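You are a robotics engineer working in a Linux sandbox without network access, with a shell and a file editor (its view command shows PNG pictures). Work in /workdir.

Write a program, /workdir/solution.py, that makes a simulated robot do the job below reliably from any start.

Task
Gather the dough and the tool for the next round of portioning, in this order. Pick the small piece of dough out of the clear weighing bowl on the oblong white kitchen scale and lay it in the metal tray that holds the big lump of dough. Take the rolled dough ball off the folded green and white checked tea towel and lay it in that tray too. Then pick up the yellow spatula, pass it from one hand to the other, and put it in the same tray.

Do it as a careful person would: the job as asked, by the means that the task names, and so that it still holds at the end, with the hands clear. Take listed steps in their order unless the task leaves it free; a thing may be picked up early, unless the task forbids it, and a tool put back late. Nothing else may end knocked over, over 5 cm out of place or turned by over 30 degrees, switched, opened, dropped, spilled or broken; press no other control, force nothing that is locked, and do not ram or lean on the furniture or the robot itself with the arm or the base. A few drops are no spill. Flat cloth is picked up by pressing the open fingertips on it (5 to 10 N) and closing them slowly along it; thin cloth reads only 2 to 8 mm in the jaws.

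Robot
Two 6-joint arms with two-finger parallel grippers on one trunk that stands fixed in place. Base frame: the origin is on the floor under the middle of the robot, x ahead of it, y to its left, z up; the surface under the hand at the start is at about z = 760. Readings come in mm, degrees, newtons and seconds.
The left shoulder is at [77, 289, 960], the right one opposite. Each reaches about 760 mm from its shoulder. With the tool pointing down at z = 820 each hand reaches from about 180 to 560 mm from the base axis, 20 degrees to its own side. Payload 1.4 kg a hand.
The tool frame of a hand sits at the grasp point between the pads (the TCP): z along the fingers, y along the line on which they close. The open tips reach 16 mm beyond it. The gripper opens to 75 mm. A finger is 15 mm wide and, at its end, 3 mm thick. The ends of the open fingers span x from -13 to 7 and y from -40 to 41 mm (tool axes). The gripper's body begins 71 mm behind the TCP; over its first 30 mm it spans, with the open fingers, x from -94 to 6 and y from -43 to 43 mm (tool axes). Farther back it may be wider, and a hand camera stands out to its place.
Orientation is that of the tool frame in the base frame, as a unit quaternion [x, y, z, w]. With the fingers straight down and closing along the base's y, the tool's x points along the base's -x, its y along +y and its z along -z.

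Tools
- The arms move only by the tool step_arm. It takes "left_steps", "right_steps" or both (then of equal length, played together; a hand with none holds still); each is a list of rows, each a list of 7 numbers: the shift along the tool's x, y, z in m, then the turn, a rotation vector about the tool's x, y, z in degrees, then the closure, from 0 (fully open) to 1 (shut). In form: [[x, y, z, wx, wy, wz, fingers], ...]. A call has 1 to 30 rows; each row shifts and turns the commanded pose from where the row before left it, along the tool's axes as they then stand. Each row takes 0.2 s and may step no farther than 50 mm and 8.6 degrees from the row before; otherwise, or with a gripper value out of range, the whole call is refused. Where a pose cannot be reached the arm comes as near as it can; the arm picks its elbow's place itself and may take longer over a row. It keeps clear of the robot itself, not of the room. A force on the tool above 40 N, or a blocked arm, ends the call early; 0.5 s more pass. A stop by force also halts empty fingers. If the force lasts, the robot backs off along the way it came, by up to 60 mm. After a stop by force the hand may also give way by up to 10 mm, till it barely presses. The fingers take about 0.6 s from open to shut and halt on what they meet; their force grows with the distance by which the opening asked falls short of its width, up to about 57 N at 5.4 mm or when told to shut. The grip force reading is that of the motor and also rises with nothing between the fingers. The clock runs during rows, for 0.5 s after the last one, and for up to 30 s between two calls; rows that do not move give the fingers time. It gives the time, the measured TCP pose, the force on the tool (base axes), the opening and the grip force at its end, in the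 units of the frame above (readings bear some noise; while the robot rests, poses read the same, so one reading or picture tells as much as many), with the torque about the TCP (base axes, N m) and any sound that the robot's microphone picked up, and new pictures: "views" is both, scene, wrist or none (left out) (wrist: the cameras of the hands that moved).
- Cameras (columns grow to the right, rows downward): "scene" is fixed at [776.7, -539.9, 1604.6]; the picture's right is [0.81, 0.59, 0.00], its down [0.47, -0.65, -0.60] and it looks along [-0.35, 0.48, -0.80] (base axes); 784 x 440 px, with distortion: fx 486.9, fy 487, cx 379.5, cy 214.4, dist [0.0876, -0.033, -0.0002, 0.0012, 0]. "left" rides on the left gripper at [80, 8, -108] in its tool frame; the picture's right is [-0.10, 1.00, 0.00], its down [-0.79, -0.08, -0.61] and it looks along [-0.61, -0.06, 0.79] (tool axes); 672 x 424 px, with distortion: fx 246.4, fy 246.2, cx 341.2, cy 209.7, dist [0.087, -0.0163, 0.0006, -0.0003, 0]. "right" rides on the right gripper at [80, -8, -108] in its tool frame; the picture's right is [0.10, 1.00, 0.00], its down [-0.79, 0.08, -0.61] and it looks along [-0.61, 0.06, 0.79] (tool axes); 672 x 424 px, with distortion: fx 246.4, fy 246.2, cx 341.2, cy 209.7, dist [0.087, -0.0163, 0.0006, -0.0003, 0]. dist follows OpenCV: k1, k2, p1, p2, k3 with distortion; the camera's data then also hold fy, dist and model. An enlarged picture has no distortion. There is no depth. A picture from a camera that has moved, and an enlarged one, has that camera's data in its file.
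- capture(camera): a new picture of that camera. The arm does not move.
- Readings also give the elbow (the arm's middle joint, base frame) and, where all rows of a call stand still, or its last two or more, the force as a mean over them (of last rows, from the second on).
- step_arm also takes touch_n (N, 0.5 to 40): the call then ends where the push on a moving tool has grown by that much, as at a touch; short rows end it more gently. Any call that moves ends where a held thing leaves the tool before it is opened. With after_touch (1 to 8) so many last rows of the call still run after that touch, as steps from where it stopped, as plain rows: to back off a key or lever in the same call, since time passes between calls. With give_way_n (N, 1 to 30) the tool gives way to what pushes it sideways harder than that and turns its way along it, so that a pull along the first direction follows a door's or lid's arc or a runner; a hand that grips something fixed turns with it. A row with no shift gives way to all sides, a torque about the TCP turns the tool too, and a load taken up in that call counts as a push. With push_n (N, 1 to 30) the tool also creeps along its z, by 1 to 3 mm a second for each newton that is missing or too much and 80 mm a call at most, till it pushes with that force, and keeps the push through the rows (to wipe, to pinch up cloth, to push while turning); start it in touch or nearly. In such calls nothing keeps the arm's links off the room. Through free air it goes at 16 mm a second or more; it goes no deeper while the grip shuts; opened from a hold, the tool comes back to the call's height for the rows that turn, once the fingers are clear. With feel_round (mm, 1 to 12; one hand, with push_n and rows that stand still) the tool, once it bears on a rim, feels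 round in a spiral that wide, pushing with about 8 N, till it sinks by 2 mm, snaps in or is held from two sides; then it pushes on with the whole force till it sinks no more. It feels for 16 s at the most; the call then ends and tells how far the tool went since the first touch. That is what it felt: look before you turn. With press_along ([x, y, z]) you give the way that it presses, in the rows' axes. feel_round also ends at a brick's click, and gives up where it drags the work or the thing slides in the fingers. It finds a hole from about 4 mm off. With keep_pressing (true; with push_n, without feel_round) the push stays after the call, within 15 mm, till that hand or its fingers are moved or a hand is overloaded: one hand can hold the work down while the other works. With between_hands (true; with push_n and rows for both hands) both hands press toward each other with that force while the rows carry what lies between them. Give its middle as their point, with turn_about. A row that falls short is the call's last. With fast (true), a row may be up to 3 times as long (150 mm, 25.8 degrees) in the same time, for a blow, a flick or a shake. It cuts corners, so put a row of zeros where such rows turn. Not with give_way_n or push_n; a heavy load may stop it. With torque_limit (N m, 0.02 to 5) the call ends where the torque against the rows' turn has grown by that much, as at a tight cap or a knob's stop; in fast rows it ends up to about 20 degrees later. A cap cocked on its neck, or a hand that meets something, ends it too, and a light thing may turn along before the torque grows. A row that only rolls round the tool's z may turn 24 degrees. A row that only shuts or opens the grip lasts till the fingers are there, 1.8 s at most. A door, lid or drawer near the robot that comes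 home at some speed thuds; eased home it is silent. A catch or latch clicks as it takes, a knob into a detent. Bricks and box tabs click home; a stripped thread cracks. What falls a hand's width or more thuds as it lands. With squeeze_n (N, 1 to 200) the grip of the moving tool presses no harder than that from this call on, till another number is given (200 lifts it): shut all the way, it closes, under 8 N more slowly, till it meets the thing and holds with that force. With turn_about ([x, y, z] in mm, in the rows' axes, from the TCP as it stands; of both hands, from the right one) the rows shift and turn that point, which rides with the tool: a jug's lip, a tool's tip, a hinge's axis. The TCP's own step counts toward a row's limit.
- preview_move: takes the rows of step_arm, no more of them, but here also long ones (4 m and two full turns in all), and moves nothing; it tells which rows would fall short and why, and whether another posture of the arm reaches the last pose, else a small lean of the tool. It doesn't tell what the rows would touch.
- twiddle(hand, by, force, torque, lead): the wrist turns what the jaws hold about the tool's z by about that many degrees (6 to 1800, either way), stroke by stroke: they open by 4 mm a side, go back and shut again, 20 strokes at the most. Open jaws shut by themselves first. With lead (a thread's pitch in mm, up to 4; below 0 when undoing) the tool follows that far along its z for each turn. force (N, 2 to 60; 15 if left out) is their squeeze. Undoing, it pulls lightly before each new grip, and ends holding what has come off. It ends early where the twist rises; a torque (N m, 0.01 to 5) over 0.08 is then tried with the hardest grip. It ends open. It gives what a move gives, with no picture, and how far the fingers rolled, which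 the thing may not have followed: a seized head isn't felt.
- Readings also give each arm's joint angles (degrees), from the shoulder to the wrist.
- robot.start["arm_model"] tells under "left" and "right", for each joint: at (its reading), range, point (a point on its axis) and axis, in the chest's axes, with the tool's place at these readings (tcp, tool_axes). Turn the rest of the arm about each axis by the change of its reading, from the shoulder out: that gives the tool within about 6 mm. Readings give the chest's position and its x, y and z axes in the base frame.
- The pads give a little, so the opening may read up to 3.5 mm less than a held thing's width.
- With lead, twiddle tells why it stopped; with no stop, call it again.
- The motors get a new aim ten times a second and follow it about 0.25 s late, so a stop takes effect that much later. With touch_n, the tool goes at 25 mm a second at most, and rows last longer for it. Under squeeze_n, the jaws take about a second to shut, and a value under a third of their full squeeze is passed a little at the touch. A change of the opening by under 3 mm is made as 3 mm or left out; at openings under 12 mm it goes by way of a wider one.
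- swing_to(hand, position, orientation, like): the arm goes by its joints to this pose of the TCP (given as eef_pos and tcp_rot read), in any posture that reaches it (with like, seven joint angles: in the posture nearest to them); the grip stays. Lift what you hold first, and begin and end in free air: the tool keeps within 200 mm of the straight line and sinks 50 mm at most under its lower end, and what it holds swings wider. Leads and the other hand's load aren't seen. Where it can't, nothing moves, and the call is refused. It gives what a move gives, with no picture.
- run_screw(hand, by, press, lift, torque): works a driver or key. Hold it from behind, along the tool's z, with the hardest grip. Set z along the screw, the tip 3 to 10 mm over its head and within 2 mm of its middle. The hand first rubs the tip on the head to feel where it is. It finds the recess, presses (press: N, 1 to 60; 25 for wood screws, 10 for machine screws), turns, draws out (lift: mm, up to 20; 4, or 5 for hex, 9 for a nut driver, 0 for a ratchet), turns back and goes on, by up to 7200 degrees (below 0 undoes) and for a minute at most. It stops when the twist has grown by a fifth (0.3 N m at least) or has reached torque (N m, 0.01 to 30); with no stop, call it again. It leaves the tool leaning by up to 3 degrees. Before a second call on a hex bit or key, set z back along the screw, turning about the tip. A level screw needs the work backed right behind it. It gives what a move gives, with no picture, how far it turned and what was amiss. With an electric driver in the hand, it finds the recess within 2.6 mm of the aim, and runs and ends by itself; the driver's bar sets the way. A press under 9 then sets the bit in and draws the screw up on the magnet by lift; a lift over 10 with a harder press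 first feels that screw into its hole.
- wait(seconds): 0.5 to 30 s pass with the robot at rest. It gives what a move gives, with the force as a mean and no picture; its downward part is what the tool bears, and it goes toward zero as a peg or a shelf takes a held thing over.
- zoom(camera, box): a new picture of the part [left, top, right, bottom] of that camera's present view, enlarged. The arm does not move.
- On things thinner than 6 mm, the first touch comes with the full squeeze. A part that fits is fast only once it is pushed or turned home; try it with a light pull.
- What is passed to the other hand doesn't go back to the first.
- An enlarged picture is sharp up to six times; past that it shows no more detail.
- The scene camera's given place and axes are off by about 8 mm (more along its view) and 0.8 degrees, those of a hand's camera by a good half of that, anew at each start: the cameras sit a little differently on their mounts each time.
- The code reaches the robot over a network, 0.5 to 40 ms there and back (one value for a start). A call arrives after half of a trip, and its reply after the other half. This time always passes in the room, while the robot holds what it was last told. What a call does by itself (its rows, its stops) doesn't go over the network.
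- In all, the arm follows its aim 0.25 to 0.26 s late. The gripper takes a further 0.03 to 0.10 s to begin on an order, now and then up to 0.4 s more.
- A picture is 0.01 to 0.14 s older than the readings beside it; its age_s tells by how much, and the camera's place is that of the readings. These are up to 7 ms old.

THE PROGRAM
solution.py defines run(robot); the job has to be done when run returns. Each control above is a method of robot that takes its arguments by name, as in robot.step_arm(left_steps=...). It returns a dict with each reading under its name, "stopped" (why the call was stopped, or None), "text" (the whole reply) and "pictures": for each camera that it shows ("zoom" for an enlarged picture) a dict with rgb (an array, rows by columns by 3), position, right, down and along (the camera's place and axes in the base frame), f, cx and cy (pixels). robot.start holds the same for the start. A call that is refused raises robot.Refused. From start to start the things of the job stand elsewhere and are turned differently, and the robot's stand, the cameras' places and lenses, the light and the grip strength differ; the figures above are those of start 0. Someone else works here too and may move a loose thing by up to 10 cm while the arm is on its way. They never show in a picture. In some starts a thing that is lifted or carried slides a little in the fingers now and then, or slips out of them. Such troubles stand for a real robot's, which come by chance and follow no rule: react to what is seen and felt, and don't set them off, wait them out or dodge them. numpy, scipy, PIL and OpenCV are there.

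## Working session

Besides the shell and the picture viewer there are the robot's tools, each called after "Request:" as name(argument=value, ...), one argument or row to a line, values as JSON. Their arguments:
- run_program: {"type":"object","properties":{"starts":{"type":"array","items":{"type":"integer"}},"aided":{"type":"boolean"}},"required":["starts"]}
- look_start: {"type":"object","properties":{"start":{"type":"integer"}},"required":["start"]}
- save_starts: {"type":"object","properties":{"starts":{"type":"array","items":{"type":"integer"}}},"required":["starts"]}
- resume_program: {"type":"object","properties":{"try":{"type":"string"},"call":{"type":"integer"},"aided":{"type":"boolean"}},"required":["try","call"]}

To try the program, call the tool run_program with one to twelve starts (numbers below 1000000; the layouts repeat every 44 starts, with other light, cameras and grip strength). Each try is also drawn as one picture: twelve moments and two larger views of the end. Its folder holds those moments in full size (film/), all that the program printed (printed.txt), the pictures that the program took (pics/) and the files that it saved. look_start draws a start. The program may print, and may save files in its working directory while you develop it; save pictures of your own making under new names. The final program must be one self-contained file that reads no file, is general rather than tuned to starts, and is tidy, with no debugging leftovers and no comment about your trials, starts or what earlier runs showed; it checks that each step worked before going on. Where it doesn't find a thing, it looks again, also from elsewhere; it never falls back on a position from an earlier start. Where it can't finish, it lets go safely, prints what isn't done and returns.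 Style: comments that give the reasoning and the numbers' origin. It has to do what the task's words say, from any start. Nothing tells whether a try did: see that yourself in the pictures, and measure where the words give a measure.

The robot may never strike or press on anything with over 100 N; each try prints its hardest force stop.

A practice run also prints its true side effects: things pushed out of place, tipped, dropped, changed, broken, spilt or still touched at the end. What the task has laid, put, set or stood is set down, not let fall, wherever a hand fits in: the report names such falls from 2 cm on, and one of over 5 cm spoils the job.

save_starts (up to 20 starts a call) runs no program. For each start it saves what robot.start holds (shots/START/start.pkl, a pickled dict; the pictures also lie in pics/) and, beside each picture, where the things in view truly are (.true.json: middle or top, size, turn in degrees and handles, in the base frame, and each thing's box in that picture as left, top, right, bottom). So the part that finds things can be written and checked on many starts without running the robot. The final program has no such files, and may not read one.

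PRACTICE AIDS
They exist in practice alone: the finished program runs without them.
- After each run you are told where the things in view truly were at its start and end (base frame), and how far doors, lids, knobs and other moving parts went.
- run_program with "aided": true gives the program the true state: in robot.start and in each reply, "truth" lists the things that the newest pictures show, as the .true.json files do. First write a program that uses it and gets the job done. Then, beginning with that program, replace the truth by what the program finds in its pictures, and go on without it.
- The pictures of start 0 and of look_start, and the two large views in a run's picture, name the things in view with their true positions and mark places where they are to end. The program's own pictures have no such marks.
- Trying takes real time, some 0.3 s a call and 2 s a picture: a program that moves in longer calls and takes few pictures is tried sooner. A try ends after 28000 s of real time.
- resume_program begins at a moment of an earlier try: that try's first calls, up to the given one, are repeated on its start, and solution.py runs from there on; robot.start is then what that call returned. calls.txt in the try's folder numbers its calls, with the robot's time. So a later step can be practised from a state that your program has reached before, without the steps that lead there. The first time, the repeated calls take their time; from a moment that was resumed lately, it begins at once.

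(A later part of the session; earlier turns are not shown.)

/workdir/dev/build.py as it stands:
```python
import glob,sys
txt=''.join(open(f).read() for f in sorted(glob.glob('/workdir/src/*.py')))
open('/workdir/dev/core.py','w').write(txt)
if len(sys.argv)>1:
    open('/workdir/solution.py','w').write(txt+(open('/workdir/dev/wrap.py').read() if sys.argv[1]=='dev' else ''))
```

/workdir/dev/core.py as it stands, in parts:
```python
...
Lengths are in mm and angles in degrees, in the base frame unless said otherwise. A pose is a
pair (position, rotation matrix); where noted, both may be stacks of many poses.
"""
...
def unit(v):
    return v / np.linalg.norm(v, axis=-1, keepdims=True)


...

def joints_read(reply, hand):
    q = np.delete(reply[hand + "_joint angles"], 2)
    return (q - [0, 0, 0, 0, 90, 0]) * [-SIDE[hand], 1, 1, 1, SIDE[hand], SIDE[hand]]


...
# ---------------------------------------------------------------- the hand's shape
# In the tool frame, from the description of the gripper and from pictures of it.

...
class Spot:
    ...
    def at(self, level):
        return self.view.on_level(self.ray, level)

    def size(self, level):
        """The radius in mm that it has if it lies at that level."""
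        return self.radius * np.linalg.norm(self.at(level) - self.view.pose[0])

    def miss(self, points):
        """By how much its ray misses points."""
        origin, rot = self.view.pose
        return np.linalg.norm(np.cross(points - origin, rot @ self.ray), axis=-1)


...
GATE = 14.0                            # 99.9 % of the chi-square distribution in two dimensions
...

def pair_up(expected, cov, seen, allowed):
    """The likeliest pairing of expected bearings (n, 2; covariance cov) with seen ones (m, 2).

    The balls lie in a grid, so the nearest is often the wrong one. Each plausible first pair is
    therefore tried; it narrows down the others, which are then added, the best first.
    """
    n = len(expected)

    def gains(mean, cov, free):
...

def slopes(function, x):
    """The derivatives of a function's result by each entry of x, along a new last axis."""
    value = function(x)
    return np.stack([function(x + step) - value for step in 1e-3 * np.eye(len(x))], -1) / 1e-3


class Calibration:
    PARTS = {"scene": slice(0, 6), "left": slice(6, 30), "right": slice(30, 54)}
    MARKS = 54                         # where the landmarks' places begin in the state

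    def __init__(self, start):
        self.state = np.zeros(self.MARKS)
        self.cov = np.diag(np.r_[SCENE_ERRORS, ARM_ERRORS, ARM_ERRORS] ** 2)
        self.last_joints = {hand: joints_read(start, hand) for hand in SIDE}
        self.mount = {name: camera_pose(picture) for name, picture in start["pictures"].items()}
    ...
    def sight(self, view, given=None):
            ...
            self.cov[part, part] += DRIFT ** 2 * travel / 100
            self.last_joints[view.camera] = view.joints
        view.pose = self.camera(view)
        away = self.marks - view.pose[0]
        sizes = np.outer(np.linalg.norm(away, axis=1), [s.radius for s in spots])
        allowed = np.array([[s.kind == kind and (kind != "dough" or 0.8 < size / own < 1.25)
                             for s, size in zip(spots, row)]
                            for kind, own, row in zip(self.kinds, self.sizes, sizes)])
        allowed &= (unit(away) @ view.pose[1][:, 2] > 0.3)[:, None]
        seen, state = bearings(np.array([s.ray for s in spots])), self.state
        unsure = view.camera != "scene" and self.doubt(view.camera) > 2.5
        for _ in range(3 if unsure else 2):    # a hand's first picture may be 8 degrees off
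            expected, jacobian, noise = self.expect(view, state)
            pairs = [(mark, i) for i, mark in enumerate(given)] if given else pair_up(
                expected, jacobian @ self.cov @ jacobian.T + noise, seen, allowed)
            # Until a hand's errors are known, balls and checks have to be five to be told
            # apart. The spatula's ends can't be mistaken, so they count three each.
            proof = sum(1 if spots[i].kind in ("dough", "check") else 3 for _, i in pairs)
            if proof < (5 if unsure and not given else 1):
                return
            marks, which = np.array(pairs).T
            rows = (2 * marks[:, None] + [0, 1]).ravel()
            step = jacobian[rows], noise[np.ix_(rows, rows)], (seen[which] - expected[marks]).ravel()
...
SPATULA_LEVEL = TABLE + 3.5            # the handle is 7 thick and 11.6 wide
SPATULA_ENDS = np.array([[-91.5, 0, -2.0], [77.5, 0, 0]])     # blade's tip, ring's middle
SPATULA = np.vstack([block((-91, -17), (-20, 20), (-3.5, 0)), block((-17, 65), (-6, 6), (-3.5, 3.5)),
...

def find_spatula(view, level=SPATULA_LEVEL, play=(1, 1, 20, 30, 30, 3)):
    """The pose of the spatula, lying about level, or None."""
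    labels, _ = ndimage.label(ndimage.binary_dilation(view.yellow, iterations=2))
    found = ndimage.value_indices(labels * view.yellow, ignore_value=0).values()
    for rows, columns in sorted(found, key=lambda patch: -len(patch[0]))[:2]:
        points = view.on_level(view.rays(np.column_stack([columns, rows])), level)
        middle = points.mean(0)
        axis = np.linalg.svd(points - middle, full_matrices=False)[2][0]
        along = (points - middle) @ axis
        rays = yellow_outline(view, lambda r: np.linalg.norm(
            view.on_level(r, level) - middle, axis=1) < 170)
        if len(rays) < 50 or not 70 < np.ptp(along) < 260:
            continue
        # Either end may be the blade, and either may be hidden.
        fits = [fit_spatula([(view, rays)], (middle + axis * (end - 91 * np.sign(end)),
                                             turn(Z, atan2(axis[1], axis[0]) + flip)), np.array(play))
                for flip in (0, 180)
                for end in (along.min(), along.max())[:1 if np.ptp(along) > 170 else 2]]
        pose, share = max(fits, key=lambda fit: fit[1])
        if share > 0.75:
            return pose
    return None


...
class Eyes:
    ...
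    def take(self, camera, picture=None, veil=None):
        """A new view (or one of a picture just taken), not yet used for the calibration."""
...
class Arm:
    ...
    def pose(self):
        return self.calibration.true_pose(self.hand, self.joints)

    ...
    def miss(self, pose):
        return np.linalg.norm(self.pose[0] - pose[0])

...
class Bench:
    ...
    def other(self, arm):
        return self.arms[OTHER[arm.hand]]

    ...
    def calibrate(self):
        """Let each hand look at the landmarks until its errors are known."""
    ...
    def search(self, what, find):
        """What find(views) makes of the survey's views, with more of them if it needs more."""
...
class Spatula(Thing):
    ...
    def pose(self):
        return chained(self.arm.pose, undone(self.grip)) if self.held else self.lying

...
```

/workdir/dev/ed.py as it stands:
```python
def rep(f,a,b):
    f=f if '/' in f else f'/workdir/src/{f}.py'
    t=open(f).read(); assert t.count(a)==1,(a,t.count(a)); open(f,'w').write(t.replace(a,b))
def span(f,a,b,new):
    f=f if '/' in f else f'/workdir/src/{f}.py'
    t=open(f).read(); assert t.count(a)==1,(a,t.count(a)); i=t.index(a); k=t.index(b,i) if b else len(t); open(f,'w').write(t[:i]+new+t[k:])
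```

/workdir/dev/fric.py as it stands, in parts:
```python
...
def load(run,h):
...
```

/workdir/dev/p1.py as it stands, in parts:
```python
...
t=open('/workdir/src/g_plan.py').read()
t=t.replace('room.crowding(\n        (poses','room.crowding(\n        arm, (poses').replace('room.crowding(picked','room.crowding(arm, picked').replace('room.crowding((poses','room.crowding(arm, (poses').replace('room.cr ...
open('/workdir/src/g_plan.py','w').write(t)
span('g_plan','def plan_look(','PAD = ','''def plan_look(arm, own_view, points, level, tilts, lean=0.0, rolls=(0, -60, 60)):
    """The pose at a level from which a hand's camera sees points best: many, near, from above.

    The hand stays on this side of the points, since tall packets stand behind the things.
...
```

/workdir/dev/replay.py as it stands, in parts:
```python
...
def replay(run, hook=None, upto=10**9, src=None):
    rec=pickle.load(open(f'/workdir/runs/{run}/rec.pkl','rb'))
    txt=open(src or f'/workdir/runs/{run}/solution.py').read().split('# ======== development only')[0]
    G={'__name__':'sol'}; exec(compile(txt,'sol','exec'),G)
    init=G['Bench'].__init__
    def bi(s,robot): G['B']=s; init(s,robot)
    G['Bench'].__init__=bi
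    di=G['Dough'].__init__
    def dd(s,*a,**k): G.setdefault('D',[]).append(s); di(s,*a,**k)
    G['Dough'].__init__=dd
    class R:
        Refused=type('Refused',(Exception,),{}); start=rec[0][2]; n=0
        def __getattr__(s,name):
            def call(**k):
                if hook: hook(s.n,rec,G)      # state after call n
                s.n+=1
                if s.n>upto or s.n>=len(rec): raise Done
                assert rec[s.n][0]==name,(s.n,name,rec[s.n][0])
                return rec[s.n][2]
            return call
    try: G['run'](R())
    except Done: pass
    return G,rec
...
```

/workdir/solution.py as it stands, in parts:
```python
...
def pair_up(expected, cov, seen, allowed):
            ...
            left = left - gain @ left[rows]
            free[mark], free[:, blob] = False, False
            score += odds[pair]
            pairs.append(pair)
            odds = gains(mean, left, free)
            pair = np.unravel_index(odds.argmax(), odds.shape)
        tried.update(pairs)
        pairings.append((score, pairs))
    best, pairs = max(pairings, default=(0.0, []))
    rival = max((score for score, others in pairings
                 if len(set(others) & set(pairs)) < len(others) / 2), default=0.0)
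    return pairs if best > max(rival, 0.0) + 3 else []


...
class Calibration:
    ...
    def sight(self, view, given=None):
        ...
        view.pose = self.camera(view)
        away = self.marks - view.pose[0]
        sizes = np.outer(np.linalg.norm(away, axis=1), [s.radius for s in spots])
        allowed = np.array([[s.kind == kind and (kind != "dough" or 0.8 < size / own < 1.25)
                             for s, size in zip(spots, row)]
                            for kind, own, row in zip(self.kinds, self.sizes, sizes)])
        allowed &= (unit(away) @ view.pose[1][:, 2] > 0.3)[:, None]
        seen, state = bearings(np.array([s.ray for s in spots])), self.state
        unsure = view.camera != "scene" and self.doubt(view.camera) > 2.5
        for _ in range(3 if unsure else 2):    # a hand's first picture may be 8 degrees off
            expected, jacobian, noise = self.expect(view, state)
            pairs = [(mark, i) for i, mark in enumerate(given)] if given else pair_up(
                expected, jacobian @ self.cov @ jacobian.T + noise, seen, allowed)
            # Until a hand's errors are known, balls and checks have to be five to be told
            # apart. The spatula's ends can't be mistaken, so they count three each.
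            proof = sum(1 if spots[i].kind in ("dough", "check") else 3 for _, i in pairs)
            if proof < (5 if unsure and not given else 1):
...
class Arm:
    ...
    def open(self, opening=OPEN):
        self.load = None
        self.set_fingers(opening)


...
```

View /workdir/dev/m1.png

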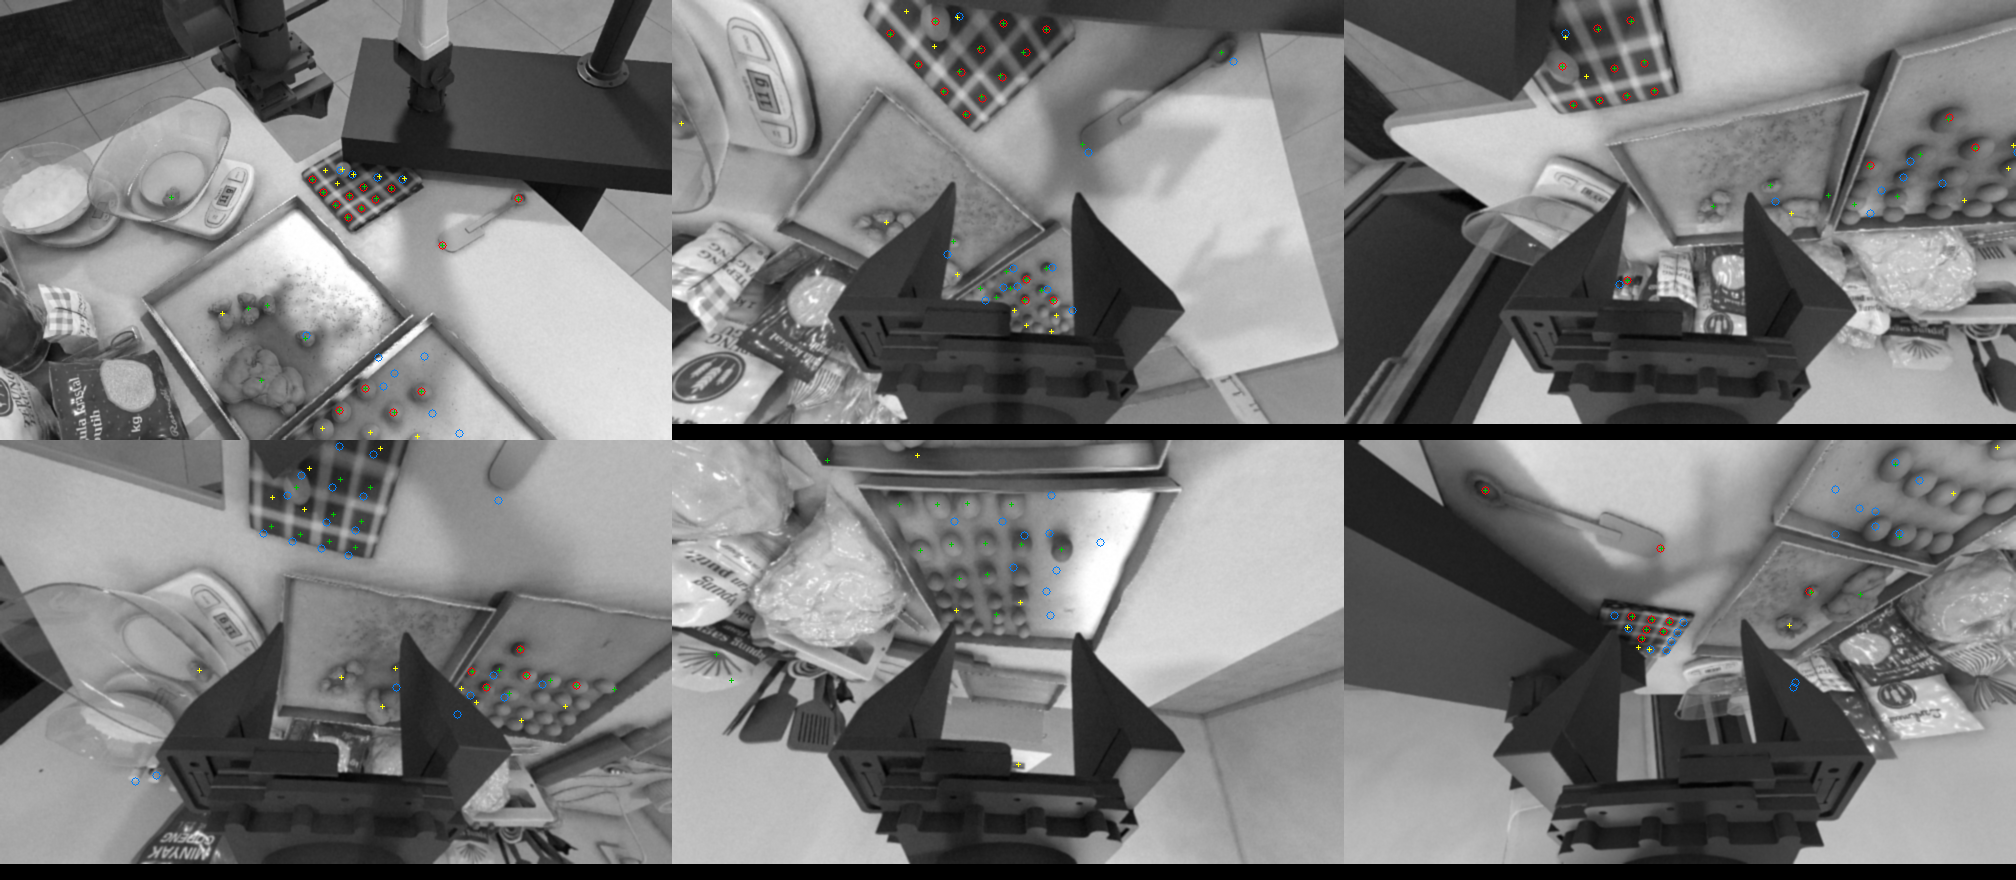

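```bash
cd /workdir; cat > dev/t_pair.py <<'EOF'
import sys; sys.path.insert(0,'/workdir/dev')
from replay import *
np.set_printoptions(precision=1,suppress=True,linewidth=190)
run=sys.argv[1]; upto=int(sys.argv[2])
txt=open(f'/workdir/runs/{run}/solution.py').read().replace("    best, pairs = max(pairings","    for sc,ps in sorted(pairings,reverse=True)[:4]: print('   %.1f'%sc,[(int(a),int(b)) for a,b in ps])\n    print('--')\n    best, pairs = max(pairings").replace("        unsure = view.camera","        if not given: print(view.camera,list(enumerate(self.kinds)),[(i,s.kind) for i,s in enumerate(spots) if s.kind!='check'])\n        unsure = view.camera")
open('/tmp/x.py','w').write(txt)
replay(run,None,upto,src='/tmp/x.py')
EOF
python dev/t_pair.py 043_start78 9 | head -20 | cut -c1-700
```

```text
right [(0, 'dough'), (1, 'dough'), (2, 'dough'), (3, 'dough'), (4, 'check'), (5, 'check'), (6, 'check'), (7, 'check'), (8, 'check'), (9, 'check'), (10, 'check'), (11, 'check'), (12, 'check'), (13, 'blade'), (14, 'ring')] [(0, 'dough'), (1, 'dough'), (2, 'dough'), (3, 'dough'), (4, 'dough'), (5, 'dough'), (6, 'dough'), (7, 'dough'), (8, 'dough'), (9, 'dough'), (10, 'dough'), (22, 'blade'), (23, 'ring')]
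   28.9 [(3, 9), (10, 19), (7, 16), (12, 21), (8, 17), (11, 20), (5, 14), (9, 18), (6, 15), (4, 13)]
   25.2 [(3, 7), (12, 21), (11, 20), (9, 18), (8, 17), (10, 19), (5, 14), (7, 16), (4, 13), (6, 15)]
   23.8 [(1, 7), (12, 21), (10, 19), (7, 16), (8, 17), (11, 20), (9, 18), (5, 14), (6, 15), (4, 13)]
   18.3 [(6, 12), (12, 20), (10, 17), (11, 18), (8, 14), (5, 11), (9, 15)]
--
   29.6 [(3, 9), (10, 19), (7, 16), (12, 21), (8, 17), (11, 20), (5, 14), (9, 18), (6, 15), (4, 13)]
   26.5 [(3, 7), (12, 21), (11, 20), (9, 18), (8, 17), (5, 14), (10, 19), (7, 16), (4, 13), (6, 15)]
   24.2 [(1, 7), (12, 21), (10, 19), (7, 16), (8, 17), (11, 20), (5, 14), (9, 18), (6, 15), (4, 13)]
   18.5 [(6, 12), (12, 20), (10, 17), (11, 18), (8, 14), (5, 11), (9, 15)]
--
   29.6 [(3, 9), (10, 19), (7, 16), (12, 21), (8, 17), (11, 20), (5, 14), (9, 18), (6, 15), (4, 13)]
   26.6 [(3, 7), (12, 21), (11, 20), (9, 18), (8, 17), (5, 14), (10, 19), (7, 16), (4, 13), (6, 15)]
   24.3 [(1, 7), (12, 21), (10, 19), (7, 16), (8, 17), (11, 20), (5, 14), (9, 18), (6, 15), (4, 13)]
   18.5 [(6, 12), (12, 20), (10, 17), (11, 18), (8, 14), (5, 11), (9, 15)]
--
right [(0, 'dough'), (1, 'dough'), (2, 'dough'), (3, 'dough'), (4, 'check'), (5, 'check'), (6, 'check'), (7, 'check'), (8, 'check'), (9, 'check'), (10, 'check'), (11, 'check'), (12, 'check'), (13, 'blade'), (14, 'ring'), (15, 'dough'), (16, 'dough'), (17, 'dough'), (18, 'check'), (19, 'check')] [(0, 'dough'), (1, 'dough'), (2, 'dough'), (3, 'dough'), (4, 'dough'), (5, 'dough'), (6, 'dough'), (7, 'dough'), (8, 'dough'), (9, 'dough')]
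   46.3 [(1, 2), (10, 15), (12, 14), (7, 16), (8, 13), (11, 12), (5, 11), (9, 10), (4, 17), (15, 0)]
   39.8 [(16, 3), (12, 14), (10, 15), (8, 13), (11, 12), (5, 11), (9, 10), (7, 16), (4, 17), (15, 0), (1, 2)]
--
```

```bash
cd /workdir; cat > dev/t_x.py <<'EOF'
import sys; sys.path.insert(0,'/workdir/dev')
from replay import *
np.set_printoptions(precision=1,suppress=True,linewidth=190)
run=sys.argv[1]
G,rec=replay(run,None,3)
b=G['B']
print(rec[0][2]['pictures']['scene']['position'],rec[0][2]['pictures']['scene']['along'])
for n in (0,3):
  print([ (t['name'],t.get('centre'),t.get('yaw')) for t in rec[n][2]['truth'] if t['name']=='spatula'])
cal=G['Calibration'](rec[0][2]); b.eyes.calibration=cal
for a in b.arms.values(): a.calibration=cal; a.joints=G['joints_read'](rec[0][2],a.hand)
for cam in ('scene','right','left'):
    v=b.eyes.take(cam,rec[0][2]['pictures'][cam])
    T=np.array([t['centre'] for t in rec[0][2]['truth'] if t['name'].startswith('dough') and 'centre' in t])
    print(cam)
    for s in v.spots:
        if s.kind=='dough':
            i=s.miss(T).argmin(); print('  ',T[i],s.at(T[i][2])-T[i],s.whole)
    sp=G['find_spatula'](v,play=(1,1,20,30,30,.5) if cam=='scene' else (5,5,20,30,30,20))
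    if sp: print('  spat',sp[0],G['placed'](sp,G['SPATULA_ENDS']))
EOF
python dev/t_x.py 043_start78
```

```text
[ 799.6 -289.8 1634.5] [-0.6 -0.1 -0.8]
[('spatula', [232.0, -179.0, 763.0], -48.0)]
[('spatula', [232.0, -179.0, 763.0], -48.0)]
scene
   [ 177. -431.  786.] [-31.7  -8.7  -0. ] False
   [ 288. -692.  812.] [-25.2 -20.5   0. ] True
   [ 432. -539.  771.] [-3.4 -7.1  0. ] True
   [ 439. -504.  773.] [-19.7 -13.2   0. ] True
   [ 448. -577.  770.] [-7.2 -7.5  0. ] False
   [ 480. -440.  770.] [-14.8  -7.4   0. ] True
   [ 480. -440.  770.] [ 57.4 -57.5   0. ] True
   [ 545. -337.  774.] [-13.6  -7.6   0. ] True
   [ 538. -259.  773.] [-12.3  -3.9   0. ] True
   [ 545. -337.  774.] [ 22.  -39.3   0. ] True
   [ 545. -337.  774.] [14.6 37.5  0. ] True
   [ 545. -337.  774.] [ 47.8 -60.    0. ] False
   [ 545. -337.  774.] [45.7  7.8  0. ] False
   [ 538. -259.  773.] [48.9 -4.8  0. ] False
  spat [ 207.4 -179.5  763.5] [[ 268.3 -247.7  760.7]
 [ 155.8 -121.6  764.2]]
right
   [ 177. -431.  786.] [-3.6  2.2  0. ] True
   [ 288. -692.  812.] [-1.4 24.4  0. ] False
   [ 432. -539.  771.] [-2.6 13.8  0. ] False
   [ 480. -440.  770.] [-19.1  14.6   0. ] True
   [ 480. -440.  770.] [62.2 20.2  0. ] False
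   [ 538. -259.  773.] [-28.1  -0.3   0. ] True
   [ 545. -337.  774.] [-23.6   6.1   0. ] True
   [ 538. -259.  773.] [  3.3 -33.1   0. ] True
   [ 545. -337.  774.] [ 29.8 -39.6   0. ] True
   [ 545. -337.  774.] [24.9 18.4  0. ] True
   [ 538. -259.  773.] [35.1  1.3  0. ] True
   [ 545. -337.  774.] [55.3 -6.8  0. ] True
   [ 538. -259.  773.] [ 68.  -27.9   0. ] True
   [ 538. -259.  773.] [64.2 31.3  0. ] True
   [ 545. -337.  774.] [95.8 32.5  0. ] False
   [ 538. -259.  773.] [114.9  48.4   0. ] False
   [ 538. -259.  773.] [156.4 -11.9   0. ] False
   [ 538. -259.  773.] [175.  47.   0.] False
  spat [ 223.5 -178.6  741.5] [[ 286.1 -245.4  740.7]
 [ 170.6 -122.   740.4]]
left
   [ 439. -504.  773.] [-42.7  37.8   0. ] False
   [ 480. -440.  770.] [-49.7  45.7   0. ] True
   [ 480. -440.  770.] [17.9 -1.9  0. ] True
   [ 545. -337.  774.] [-24.    4.1   0. ] False
   [ 538. -259.  773.] [ 89.  119.4   0. ] False
   [ 538. -259.  773.] [115.5  93.5   0. ] False
  spat [ 213.2 -171.1  747.8] [[ 272.2 -240.6  740.5]
 [ 163.1 -112.1  752.3]]
```

```bash
cd /workdir; sed -i 's/reverse=True)\[:4\]/reverse=True)[:25]/' dev/t_pair.py; python dev/t_pair.py 043_start78 9 | head -27 | cut -c1-200
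```

```text
right [(0, 'dough'), (1, 'dough'), (2, 'dough'), (3, 'dough'), (4, 'check'), (5, 'check'), (6, 'check'), (7, 'check'), (8, 'check'), (9, 'check'), (10, 'check'), (11, 'check'), (12, 'check'), (13, 'bl
   28.9 [(3, 9), (10, 19), (7, 16), (12, 21), (8, 17), (11, 20), (5, 14), (9, 18), (6, 15), (4, 13)]
   25.2 [(3, 7), (12, 21), (11, 20), (9, 18), (8, 17), (10, 19), (5, 14), (7, 16), (4, 13), (6, 15)]
   23.8 [(1, 7), (12, 21), (10, 19), (7, 16), (8, 17), (11, 20), (9, 18), (5, 14), (6, 15), (4, 13)]
   18.3 [(6, 12), (12, 20), (10, 17), (11, 18), (8, 14), (5, 11), (9, 15)]
   17.5 [(1, 2), (3, 4), (7, 13), (10, 16), (12, 19), (11, 17), (9, 14), (6, 11)]
   15.5 [(3, 3), (12, 19), (10, 16), (11, 17), (7, 13), (9, 14), (6, 11)]
   12.8 [(3, 2), (12, 18), (10, 14), (9, 12), (11, 15), (8, 11)]
   11.5 [(1, 10), (5, 18), (8, 20), (10, 21), (7, 19), (4, 16)]
   10.0 [(3, 10), (10, 20), (8, 18), (5, 15), (7, 17)]
   7.6 [(9, 11), (11, 14), (12, 17), (1, 2), (3, 4)]
   7.0 [(5, 12), (10, 18), (7, 14), (8, 15), (2, 4)]
   6.0 [(3, 6), (13, 22), (7, 13), (10, 16), (12, 19)]
   4.8 [(1, 4), (11, 19), (8, 16), (9, 17), (6, 14)]
   4.7 [(1, 9), (11, 21), (8, 19), (9, 20), (5, 17), (6, 18)]
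   3.7 [(2, 5), (13, 22), (14, 23)]
   3.7 [(2, 4), (8, 14), (9, 15), (5, 11), (11, 18), (10, 17)]
   3.3 [(0, 5), (8, 16), (11, 19)]
   3.1 [(3, 8), (11, 19), (8, 16)]
   2.6 [(5, 19), (9, 21), (1, 9)]
   2.0 [(6, 20), (1, 9), (9, 21), (5, 19)]
   2.0 [(1, 6), (8, 16), (11, 19)]
   1.9 [(5, 16), (9, 19), (1, 6)]
   1.5 [(5, 20), (8, 21), (1, 10)]
   1.2 [(11, 11), (12, 14)]
   1.0 [(10, 11), (12, 15), (11, 12)]
--
```

```bash
cd /workdir; nproc; free -g | head -2; ls runs | wc -l; ls runs/*/rec.pkl | wc -l; du -sh runs; cat > dev/t_calall.py <<'EOF'
"""Offline: rerun the calibration on recorded captures with dev/core.py (or argv[1])."""
import sys,os,pickle,re,glob,types,time
import numpy as np
from multiprocessing import Pool
os.environ['OMP_NUM_THREADS']='1'
src=sys.argv[1]
np.set_printoptions(precision=0,suppress=True,linewidth=190)
def extract(run):
    f=f'/workdir/dev/calrec/{run}.pkl'
    if os.path.exists(f): return pickle.load(open(f,'rb'))
    rec=pickle.load(open(f'/workdir/runs/{run}/rec.pkl','rb')); log=open(f'/workdir/runs/{run}/log.txt').read()
    m=re.search(r'\[(\d+)\] fit tray',log); out=None
    if m and rec[0][2].get('truth') and rec[0][2].get('time',0)==0 and 'pictures' in rec[0][2] and len(rec[0][2]['pictures'])==3:
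        end=int(m.group(1)); last={h:rec[0][2] for h in('left','right')}; caps=[]; later=[]
        for n,(name,k,r) in enumerate(rec):
            if name=='step_arm':
                h='left' if 'left_steps' in k else 'right'; last[h]={q:v for q,v in r.items() if q!='pictures'}
            if name=='capture':
                item=(n,k['camera'],r['pictures'][k['camera']],dict(last),r.get('truth'))
                if n<=end: caps.append(item)
                elif len(later)<14: later.append(item)
        out=rec[0][2],caps,later
    pickle.dump(out,open(f,'wb')); return out
def one(run):
    d=extract(run)
    if d is None: return None
    start,caps,later=d
    G={'__name__':'sol'}; exec(compile(open(src).read(),'sol','exec'),G)
    class Out(Exception): pass
    left=list(caps)
    def setarms(last):
        for h,a in b.arms.items(): a.joints=G['joints_read'](last[h],h); a.opening=last[h][h+'_gripper_width']
    def capture(camera):
        it=next((c for c in left if c[1]==camera),None)
        if it is None: raise Out
        left.remove(it); setarms(it[3]); return {'pictures':{camera:it[2]}}
    b=G['Bench'](types.SimpleNamespace(start=start,capture=capture)); b.move=lambda *a:None; b.park=lambda *a:None
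    G['plan_look']=lambda *a,**k:None
    note=''; t=time.process_time()
    # a hand that wants more looks than were recorded makes do
    stances=G['STANCES']
    class S(list):
        def __iter__(s):
            hand=sys._getframe(1).f_locals['hand']
            for st in stances:
                if not any(c[1]==hand for c in left): flags.append('more'); return
                yield st
    flags=[]; G['STANCES']=S(stances)
    try: b.calibrate()
    except G['Trouble'] as e: flags.append(str(e)[:30])
    t=time.process_time()-t
    c=b.calibration; res={}
    # residual of the dough seen in each view against the truth, with the common shift of the scene camera's view taken out
    def errs(v,truth):
        T=np.array([x['centre'] for x in truth if x['name'] in('dough ball','dough piece') and 'centre' in x],float)
        out=[]
        for s in v.spots:
            if s.kind=='dough' and s.whole and len(T) and 10<s.size(790)<18:
                i=s.miss(T).argmin()
                if T[i][2]>780 and s.miss(T)[i]<45: out.append((tuple(T[i]),(s.at(T[i][2])-T[i])[:2]))
        return out
    sc=dict(errs(b.views[0],start['truth'])); worst=[]
    for n,cam,pic,last,truth in later:
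        if cam=='scene' or last[cam][cam+'_gripper_width']<70: continue
        setarms(last); v=b.eyes.take(cam,pic)
        for p,e in errs(v,truth):
            if p in sc and G['steepness'](G['unit'](np.array(p)-v.pose[0]))>45: worst.append(np.linalg.norm(e-sc[p]))
    return run,[len(v.paired) for v in b.views],sum(len(v.paired) for v in b.views),len(c.marks),np.array(worst),np.array(list(sc.values())),flags,t
if __name__=='__main__':
    os.makedirs('/workdir/dev/calrec',exist_ok=True)
    runs=sorted(p.split('/')[-2] for p in glob.glob('/workdir/runs/*/rec.pkl'))
    runs=[r for r in runs if int(r[:3])>=int(os.environ.get('FROM',15))]
    with Pool(int(os.environ.get('J',4))) as p: R=[r for r in p.map(one,runs,1) if r]
    pickle.dump(R,open(sys.argv[2],'wb'))
    W=np.concatenate([r[4] for r in R]); print(len(R),'runs; paired',sum(r[2] for r in R),'marks',sum(r[3] for r in R),'hand-scene pct',np.percentile(W,[50,90,99,100]).round(1).tolist(),'cpu %.1f'%np.mean([r[7] for r in R]))
    for r in R:
        if r[6] or (len(r[4]) and r[4].max()>12): print(*r[:5],r[5].tolist() and r[5].ravel(),r[6])
EOF
python dev/build.py; cp dev/core.py dev/core_old.py; time OMP_NUM_THREADS=1 OPENBLAS_NUM_THREADS=1 python dev/t_calall.py dev/core_old.py dev/cal_old.pkl
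```

```text
Shell command timed out.
Tool interaction exceeded 880.0 seconds.
```

```bash

```

```text
(no output)
```

```bash
cd /workdir; pkill -f t_calall; nproc; free -g | head -2; ls runs | wc -l; du -sh runs dev/calrec; ls dev/calrec | wc -l; df -h . | tail -1; cat /sys/fs/cgroup/memory.max /sys/fs/cgroup/cpu.max 2>/dev/null
```

```text
2
               total        used        free      shared  buff/cache   available
Mem:               3           0           3           0           0           3
109
5.9G	runs
1.5G	dev/calrec
73
/dev/vda        252G  9.2G   73G  12% /
```

```bash
cd /workdir; sed -i "s/with Pool(int(os.environ.get('J',4)))/with Pool(int(os.environ.get('J',2)),maxtasksperchild=1)/" dev/t_calall.py; for f in dev/calrec/*.pkl; do python - "$f" <<'EOF' || rm $f
import pickle,sys
pickle.load(open(sys.argv[1],'rb'))
EOF
done 2>/dev/null; ls dev/calrec | wc -l; ls runs | tr '\n' ' '; (time OMP_NUM_THREADS=1 OPENBLAS_NUM_THREADS=1 timeout 500 python dev/t_calall.py dev/core_old.py dev/cal_old.pkl) 2>&1 | cut -c1-220
```

```text
73
003_start1 004_start6 005_start1 006_start19 006_start24 006_start31 007_start0 008_start0 009_start0 010_start0 010_start3 011_start0 011_start3 012_start0 013_start13 013_start16 013_start2 013_start4 013_start5 013_start7 014_start0 015_start0 016_start0 017_start4 017_start5 017_start7 018_start16 019_start17 019_start4 019_start5 019_start7 020_start17 020_start4 020_start5 020_start7 021_start0 021_start13 021_start16 021_start18 021_start25 021_start31 021_start34 021_start6 022_start31 023_start31 024_start0 024_start31 025_start13 025_start25 025_start31 026_start13 027_start13 028_start114 028_start13 028_start134 028_start186 028_start255 028_start34 028_start80 028_start83 031_start14 031_start186 031_start21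 031_start255 031_start28 031_start48 031_start60 031_start76 032_start76 033_start76 034_start76 035_start34 035_start76 035_start83 036_start34 036_start76 037_start22 037_start37 037_start39 037_start9 038_start37 039_start10 039_start11 039_start12 039_start15 039_start20 039_start23 039_start34 039_start76 039_start8 039_start83 040_start26 040_start27 040_start76 040_start83 041_start76 042_start76 043_start29 043_start30 043_start32 043_start33 043_start35 043_start36 043_start38 043_start49 043_start51 043_start61 043_start69 043_start78 80 runs; paired 12633 marks 3107 hand-scene pct [2.4, 4.8, 10.8, 34.3] cpu 1.4
021_start34 [11, 12, 12, 6, 11, 2, 4, 5, 7] 70 27 [2. 3. 3.] [ 4. -1.  4. -3.] ['more']
043_start78 [15, 15, 5, 0, 13, 3, 5, 4, 9, 8] 77 28 [34.] [-22. -15.] []

real	1m30.102s
user	2m47.227s
sys	0m9.805s
```

```bash
cd /workdir; cp -r src src_bak4; cat dev/ed.py; cd dev; python - <<'EOF'
from ed import *
span('c_calib','def pair_up(','def slopes(','''def pair_up(expected, cov, seen, rarity):
    """The likeliest pairing of expected bearings (n, 2; covariance cov) with seen ones (m, 2).

    Balls and checks lie in grids, so the nearest is often the wrong one. Each plausible first
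    pair is therefore tried; it narrows down the others, which are then added, the best first.
    A pair scores its log odds against chance, to which rarity (n, m) adds what the spot is worth.
    """
    n = len(expected)

    def gains(mean, cov, rarity):
        blocks = cov.reshape(n, 2, n, 2)[range(n), :, range(n)]
        off = seen[None] - mean[:, None]
        chi2 = np.einsum("nmi,nij,nmj->nm", off, np.linalg.inv(blocks + 1e-12 * np.eye(2)), off)
        odds = rarity - 0.5 * (chi2 + np.linalg.slogdet(2 * np.pi * blocks)[1][:, None])
        return np.where(chi2 < GATE, odds, -np.inf)

    first, pairings = gains(expected, cov, rarity), []
    for pair in map(tuple, np.argwhere(first > -np.inf)):
        mean, left, free, odds, score, pairs = expected, cov, rarity.copy(), first, 0.0, []
        best = (-np.inf, [])
        while odds[pair] > -np.inf:    # a poor pair may yet lead on to many good ones
            mark, spot = pair
            rows = slice(2 * mark, 2 * mark + 2)
            gain = left[:, rows] @ np.linalg.inv(left[rows, rows])
            mean = mean + (gain @ (seen[spot] - mean[mark])).reshape(n, 2)
            left = left - gain @ left[rows]
            free[mark], free[:, spot] = -np.inf, -np.inf
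            score, pairs = score + odds[pair], pairs + [pair]
            best = max(best, (score, pairs))
            odds = gains(mean, left, free)
            pair = np.unravel_index(odds.argmax(), odds.shape)
        pairings.append(best)
    best, pairs = max(pairings, default=(0.0, []))
    rival = max((score for score, others in pairings
                 if len(set(others) & set(pairs)) < len(others) / 2), default=0.0)
    return pairs if best > max(rival, 0.0) + 3 else []


def rarity_of(spot):
    """The log of the solid angle that a spot has to itself among those of its kind."""
    apart = [np.linalg.norm(other.ray - spot.ray) for other in spot.view.spots
             if other.kind == spot.kind and other is not spot]
    return 2 * np.log(min(apart + [0.5]))


''')
rep('c_calib','''        allowed &= (unit(away) @ view.pose[1][:, 2] > 0.3)[:, None]
''','''        allowed &= (unit(away) @ view.pose[1][:, 2] > 0.3)[:, None]
        rarity = np.where(allowed, [rarity_of(spot) for spot in spots], -np.inf)
''')
rep('c_calib','noise, seen, allowed)','noise, seen, rarity)')
EOF
cd ..; python dev/build.py;  (time OMP_NUM_THREADS=1 OPENBLAS_NUM_THREADS=1 timeout 500 python dev/t_calall.py dev/core.py dev/cal_new.pkl) 2>&1 | cut -c1-220
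```

```text
def rep(f,a,b):
    f=f if '/' in f else f'/workdir/src/{f}.py'
    t=open(f).read(); assert t.count(a)==1,(a,t.count(a)); open(f,'w').write(t.replace(a,b))
def span(f,a,b,new):
    f=f if '/' in f else f'/workdir/src/{f}.py'
    t=open(f).read(); assert t.count(a)==1,(a,t.count(a)); i=t.index(a); k=t.index(b,i) if b else len(t); open(f,'w').write(t[:i]+new+t[k:])
sol:379: RuntimeWarning: invalid value encountered in subtract
sol:379: RuntimeWarning: invalid value encountered in subtract
sol:379: RuntimeWarning: invalid value encountered in subtract
sol:379: RuntimeWarning: invalid value encountered in subtract
sol:379: RuntimeWarning: invalid value encountered in subtract
sol:379: RuntimeWarning: invalid value encountered in subtract
sol:379: RuntimeWarning: invalid value encountered in subtract
sol:379: RuntimeWarning: invalid value encountered in subtract
sol:379: RuntimeWarning: invalid value encountered in subtract
sol:379: RuntimeWarning: invalid value encountered in subtract
sol:379: RuntimeWarning: invalid value encountered in subtract
sol:379: RuntimeWarning: invalid value encountered in subtract
sol:379: RuntimeWarning: invalid value encountered in subtract
sol:379: RuntimeWarning: invalid value encountered in subtract
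sol:379: RuntimeWarning: invalid value encountered in subtract
sol:379: RuntimeWarning: invalid value encountered in subtract
sol:379: RuntimeWarning: invalid value encountered in subtract
sol:379: RuntimeWarning: invalid value encountered in subtract
sol:379: RuntimeWarning: invalid value encountered in subtract
sol:379: RuntimeWarning: invalid value encountered in subtract
sol:379: RuntimeWarning: invalid value encountered in subtract
sol:379: RuntimeWarning: invalid value encountered in subtract
sol:379: RuntimeWarning: invalid value encountered in subtract
sol:379: RuntimeWarning: invalid value encountered in subtract
sol:379: RuntimeWarning: invalid value encountered in subtract
sol:379: RuntimeWarning: invalid value encountered in subtract
sol:379: RuntimeWarning: invalid value encountered in subtract
sol:379: RuntimeWarning: invalid value encountered in subtract
sol:379: RuntimeWarning: invalid value encountered in subtract
sol:379: RuntimeWarning: invalid value encountered in subtract
sol:379: RuntimeWarning: invalid value encountered in subtract
sol:379: RuntimeWarning: invalid value encountered in subtract
sol:379: RuntimeWarning: invalid value encountered in subtract
sol:379: RuntimeWarning: invalid value encountered in subtract
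sol:379: RuntimeWarning: invalid value encountered in subtract
sol:379: RuntimeWarning: invalid value encountered in subtract
sol:379: RuntimeWarning: invalid value encountered in subtract
sol:379: RuntimeWarning: invalid value encountered in subtract
sol:379: RuntimeWarning: invalid value encountered in subtract
sol:379: RuntimeWarning: invalid value encountered in subtract
sol:379: RuntimeWarning: invalid value encountered in subtract
sol:379: RuntimeWarning: invalid value encountered in subtract
sol:379: RuntimeWarning: invalid value encountered in subtract
sol:379: RuntimeWarning: invalid value encountered in subtract
sol:379: RuntimeWarning: invalid value encountered in subtract
sol:379: RuntimeWarning: invalid value encountered in subtract
sol:379: RuntimeWarning: invalid value encountered in subtract
sol:379: RuntimeWarning: invalid value encountered in subtract
sol:379: RuntimeWarning: invalid value encountered in subtract
sol:379: RuntimeWarning: invalid value encountered in subtract
sol:379: RuntimeWarning: invalid value encountered in subtract
sol:379: RuntimeWarning: invalid value encountered in subtract
sol:379: RuntimeWarning: invalid value encountered in subtract
sol:379: RuntimeWarning: invalid value encountered in subtract
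sol:379: RuntimeWarning: invalid value encountered in subtract
sol:379: RuntimeWarning: invalid value encountered in subtract
sol:379: RuntimeWarning: invalid value encountered in subtract
sol:379: RuntimeWarning: invalid value encountered in subtract
sol:379: RuntimeWarning: invalid value encountered in subtract
sol:379: RuntimeWarning: invalid value encountered in subtract
sol:379: RuntimeWarning: invalid value encountered in subtract
sol:379: RuntimeWarning: invalid value encountered in subtract
sol:379: RuntimeWarning: invalid value encountered in subtract
sol:379: RuntimeWarning: invalid value encountered in subtract
sol:379: RuntimeWarning: invalid value encountered in subtract
sol:379: RuntimeWarning: invalid value encountered in subtract
sol:379: RuntimeWarning: invalid value encountered in subtract
sol:379: RuntimeWarning: invalid value encountered in subtract
sol:379: RuntimeWarning: invalid value encountered in subtract
sol:379: RuntimeWarning: invalid value encountered in subtract
sol:379: RuntimeWarning: invalid value encountered in subtract
sol:379: RuntimeWarning: invalid value encountered in subtract
sol:379: RuntimeWarning: invalid value encountered in subtract
sol:379: RuntimeWarning: invalid value encountered in subtract
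sol:379: RuntimeWarning: invalid value encountered in subtract
sol:379: RuntimeWarning: invalid value encountered in subtract
sol:379: RuntimeWarning: invalid value encountered in subtract
sol:379: RuntimeWarning: invalid value encountered in subtract
sol:379: RuntimeWarning: invalid value encountered in subtract
sol:379: RuntimeWarning: invalid value encountered in subtract
80 runs; paired 2395 marks 2212 hand-scene pct [21.7, 42.9, 55.6, 57.0] cpu 1.2
015_start0 [34] 34 34 [] [-8.  0. -6.  2.] ['more', "the right hand's camera recogn"]
016_start0 [34] 34 34 [] [-8.  0. -6.  2.] ['more', "the right hand's camera recogn"]
017_start4 [43] 43 43 [] [ 5. 15.  4. 17.] ['more', "the left hand's camera recogni"]
017_start5 [30] 30 30 [] [-4.  8. -7.  9.] ['more', "the left hand's camera recogni"]
017_start7 [34] 34 34 [] [10.  6. 11.  4.] ['more', "the left hand's camera recogni"]
018_start16 [16] 16 16 [5. 4.] [-6.  8.] ['more', "the right hand's camera recogn"]
019_start17 [23] 23 23 [] [ -3. -11.  -5.  -8.] ['more', "the right hand's camera recogn"]
019_start4 [43, 7, 0, 0, 0, 0, 0, 4, 0] 54 47 [] [ 7. 11.  6. 14.] ['more', 'more']
019_start5 [30] 30 30 [] [-4.  8. -7.  9.] ['more', "the left hand's camera recogni"]
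019_start7 [34] 34 34 [] [10.  6. 11.  4.] ['more', "the left hand's camera recogni"]
020_start17 [23] 23 23 [9.] [ -3. -11.  -5.  -8.] ['more', "the right hand's camera recogn"]
020_start4 [43] 43 43 [23. 33.] [ 5. 15.  4. 17.] ['more', "the left hand's camera recogni"]
020_start5 [30] 30 30 [] [-4.  8. -7.  9.] ['more', "the left hand's camera recogni"]
020_start7 [34, 2, 0, 0, 0, 0, 0, 4, 7] 47 36 [] [ 8.  6. 10.  3.] ['more', 'more']
021_start0 [34] 34 34 [43. 30. 22. 20.] [-8.  0. -6.  2.] ['more', "the right hand's camera recogn"]
021_start13 [29] 29 29 [46. 34. 33. 26. 24.] [ -3. -12.  -3. -10.] ['more', "the right hand's camera recogn"]
021_start16 [16] 16 16 [ 5.  7. 10.] [-6.  8.] ['more', "the right hand's camera recogn"]
021_start18 [12] 12 12 [36. 25. 20. 18.] [-19. -16. -16. -20.] ['more', "the right hand's camera recogn"]
021_start25 [20] 20 20 [] [-11.   6.  -3.  -1.] ['more', "the left hand's camera recogni"]
021_start31 [23] 23 23 [27. 13. 18. 21.] [-1.  1.  3.  5.] ['more', "the right hand's camera recogn"]
021_start34 [11] 11 11 [37. 36. 38.] [18.  6. 17.  2.] ['more', "the right hand's camera recogn"]
021_start6 [25] 25 25 [] [-10. -20.] ['more', "the right hand's camera recogn"]
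024_start0 [34] 34 34 [] [-8.  0. -6.  2.] ['more', "the right hand's camera recogn"]
024_start31 [23, 0, 0, 5, 0] 28 25 [17. 18.] [-1.  1.  3.  5.] ['more', 'more', "the left hand's camera recogni"]
025_start13 [29] 29 29 [33. 25.] [ -3. -12.  -3. -10.] ['more', "the right hand's camera recogn"]
025_start25 [20] 20 20 [21.  9.] [-11.   6.  -3.  -1.] ['more', "the left hand's camera recogni"]
025_start31 [23] 23 23 [14. 19.] [-1.  1.  3.  5.] ['more', "the right hand's camera recogn"]
028_start114 [24] 24 24 [28. 28.] [ 4. 12.  7.  9.] ['more', "the right hand's camera recogn"]
028_start13 [29] 29 29 [46. 33.] [ -3. -12.  -3. -10.] ['more', "the right hand's camera recogn"]
028_start134 [26, 0, 0, 8, 0, 8, 0, 5, 8] 55 36 [3. 3.] [-1.  5. -1.  6.] ['more']
028_start186 [44, 6, 0, 0, 0, 0, 6, 3, 0] 59 47 [] [1. 8. 2. 7.] ['more', 'more']
028_start255 [34] 34 34 [] [  6.  -8.   6. -12.] ['more', "the right hand's camera recogn"]
028_start34 [11] 11 11 [36.] [18.  6. 17.  2.] ['more', "the right hand's camera recogn"]
028_start80 [23, 4, 8, 3, 5, 5, 0, 3, 5] 56 35 [1. 2.] [1. 0. 2. 3.] ['more', 'more']
028_start83 [14] 14 14 [40. 40.] [2. 2. 1. 1.] ['more', "the right hand's camera recogn"]
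031_start14 [44] 44 44 [] [-1. -8.  8. -8.] ['more', "the left hand's camera recogni"]
031_start186 [43] 43 43 [34.] [-1.  7.  1.  7.] ['more', "the left hand's camera recogni"]
031_start21 [31] 31 31 [57.] [15. -8. 11. -8.] ['more', "the right hand's camera recogn"]
031_start255 [34, 6, 5, 4, 4] 53 38 [11.  3.] [  6.  -8.   6. -12.] ['more', 'more', "the left hand's camera recogni"]
031_start28 [24] 24 24 [55. 24. 45.] [6. 7. 7. 8.] ['more', "the right hand's camera recogn"]
031_start48 [39, 9, 0, 6, 0, 4, 0, 0, 0] 58 46 [6. 6.] [-5.  4. -7.  4.] ['more', 'more']
031_start60 [17] 17 17 [16.] [-1. -1. -0. -3.] ['more', "the right hand's camera recogn"]
031_start76 [30] 30 30 [] [14.  4. 13.  4.] ['more', "the left hand's camera recogni"]
035_start34 [11] 11 11 [] [18.  6. 17.  2.] ['more', "the right hand's camera recogn"]
035_start76 [30] 30 30 [] [14.  4. 13.  3.] ['more', "the left hand's camera recogni"]
035_start83 [14, 0, 4, 0, 0] 18 15 [] [2. 2. 1. 1.] ['more', 'more', "the left hand's camera recogni"]
036_start34 [11] 11 11 [] [18.  6. 17.  2.] ['more', "the right hand's camera recogn"]
036_start76 [30] 30 30 [] [14.  4. 13.  4.] ['more', "the left hand's camera recogni"]
037_start22 [22, 0, 0, 6, 0, 8, 0, 0, 7] 43 30 [7.] [-1. -3.  1. -5.] ['more', 'more']
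037_start37 [42] 42 42 [34.] [ 0.  5. -3.  3.] ['more', "the left hand's camera recogni"]
037_start39 [21] 21 21 [44.] [15.  6. 17. 11.] ['more', "the right hand's camera recogn"]
037_start9 [46] 46 46 [29.] [  6. -11.   7.  -7.] ['more', "the right hand's camera recogn"]
039_start10 [23] 23 23 [] [  4. -18.  10. -15.] ['more', "the right hand's camera recogn"]
039_start11 [23, 0, 0, 6, 7] 36 27 [ 9. 10.] [  4. -14.   9. -15.] ['more', 'more', "the left hand's camera recogni"]
039_start12 [28] 28 28 [51. 37.] [ 4. -8.  8. -6.] ['more', "the right hand's camera recogn"]
039_start15 [24] 24 24 [20. 21.] [-17.  -6. -12.  -1.] ['more', "the right hand's camera recogn"]
039_start20 [25] 25 25 [25. 26.] [-1. 10.  2. 12.] ['more', "the right hand's camera recogn"]
039_start23 [22, 0, 0, 5, 0] 27 23 [3. 4.] [-12.  13. -12.  18.] ['more', 'more', "the left hand's camera recogni"]
039_start34 [11] 11 11 [37.] [18.  6. 17.  2.] ['more', "the right hand's camera recogn"]
039_start76 [30] 30 30 [] [14.  4. 13.  4.] ['more', "the left hand's camera recogni"]
039_start8 [24] 24 24 [15.  9. 14.] [-20.  10. -20.  15.] ['more', "the right hand's camera recogn"]
039_start83 [14] 14 14 [41.] [2. 2. 1. 1.] ['more', "the right hand's camera recogn"]
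040_start26 [31] 31 31 [20. 19.] [-3. -3. -7. -6.] ['more', "the right hand's camera recogn"]
040_start27 [20] 20 20 [46.] [  6. -14.   2. -15.] ['more', "the right hand's camera recogn"]
040_start76 [30, 0, 0, 7, 0, 6, 0, 0, 0] 43 32 [] [13.  5. 11.  4.] ['more', 'more']
040_start83 [14, 0, 5, 3, 0] 22 15 [1. 1.] [2. 2. 1. 1.] ['more', 'more', "the left hand's camera recogni"]
041_start76 [30, 0, 0, 7, 0, 6, 0, 0, 0] 43 32 [] [13.  5. 11.  4.] ['more', 'more']
042_start76 [30, 0, 0, 7, 0, 6, 0, 0, 0] 43 32 [] [13.  5. 11.  4.] ['more', 'more']
043_start29 [25] 25 25 [22. 16.] [-8.  9. -6.  6.] ['more', "the right hand's camera recogn"]
043_start30 [29, 0, 0, 6, 0] 35 31 [17. 13.] [ -5. -29.  -9. -24.] ['more', 'more', "the left hand's camera recogni"]
043_start32 [22] 22 22 [] [ 8. -4.  5. -4.] ['more', "the left hand's camera recogni"]
043_start33 [40] 40 40 [42. 25.] [-6. -8. -7. -4.] ['more', "the left hand's camera recogni"]
043_start35 [25, 4, 0, 4, 5] 38 28 [] [-2. -8. -0. -6.] ['more', 'more', "the left hand's camera recogni"]
043_start36 [20] 20 20 [43. 32.] [-10.  25.  -6.  15.] ['more', "the right hand's camera recogn"]
043_start38 [24] 24 24 [] [-3.  4. -1.  2.] ['more', "the right hand's camera recogn"]
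043_start49 [20] 20 20 [] [ 10. -20.   8. -19.] ['more', "the left hand's camera recogni"]
043_start51 [32] 32 32 [] [  6. -23.   5. -17.] ['more', "the left hand's camera recogni"]
043_start61 [40] 40 40 [] [0. 9. 3. 6.] ['more', "the left hand's camera recogni"]
043_start69 [27] 27 27 [46.] [ -7. -13.  -6. -12.] ['more', "the left hand's camera recogni"]
043_start78 [15] 15 15 [19.] [-25. -20.] ['more', "the right hand's camera recogn"]

real	1m24.429s
user	2m35.296s
sys	0m10.388s
```

```bash
cd /workdir/dev; python - <<'EOF'
from ed import *
rep('c_calib','''[range(n), :, range(n)]
''','''[range(n), :, range(n)] + 1e-12 * np.eye(2)
''')
rep('c_calib','np.linalg.inv(blocks + 1e-12 * np.eye(2))','np.linalg.inv(blocks)')
EOF
cd ..; python dev/build.py;  (time OMP_NUM_THREADS=1 OPENBLAS_NUM_THREADS=1 timeout 500 python dev/t_calall.py dev/core.py dev/cal_new.pkl) 2>&1 | cut -c1-220 | head -20
cat > dev/t_calcmp.py <<'EOF'
import pickle,sys,numpy as np
A,B=[{r[0]:r for r in pickle.load(open(f,'rb'))} for f in sys.argv[1:3]]
for k in A:
    a,b=A[k],B[k]
    if abs(a[2]-b[2])>8 or (len(a[4]) and len(b[4]) and abs(a[4].max()-b[4].max())>2): print(k,a[1],b[1],a[4].round(),b[4].round())
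EOF
python dev/t_calcmp.py dev/cal_old.pkl dev/cal_new.pkl
```

```text
80 runs; paired 12644 marks 3110 hand-scene pct [2.3, 5.0, 7.9, 11.0] cpu 4.8
021_start34 [11, 12, 12, 6, 11, 2, 4, 5, 7] 70 27 [2. 3. 3.] [ 4. -1.  4. -3.] ['more']

real	4m11.906s
user	7m59.091s
sys	0m15.359s
024_start31 [23, 23, 21, 19, 16, 22, 30, 18, 22] [23, 23, 21, 19, 17, 22, 30, 18, 22] [1. 2.] [2. 4.]
043_start78 [15, 15, 5, 0, 13, 3, 5, 4, 9, 8] [15, 21, 16, 13, 14, 3, 5, 4, 10, 10] [34.] [7.]
```

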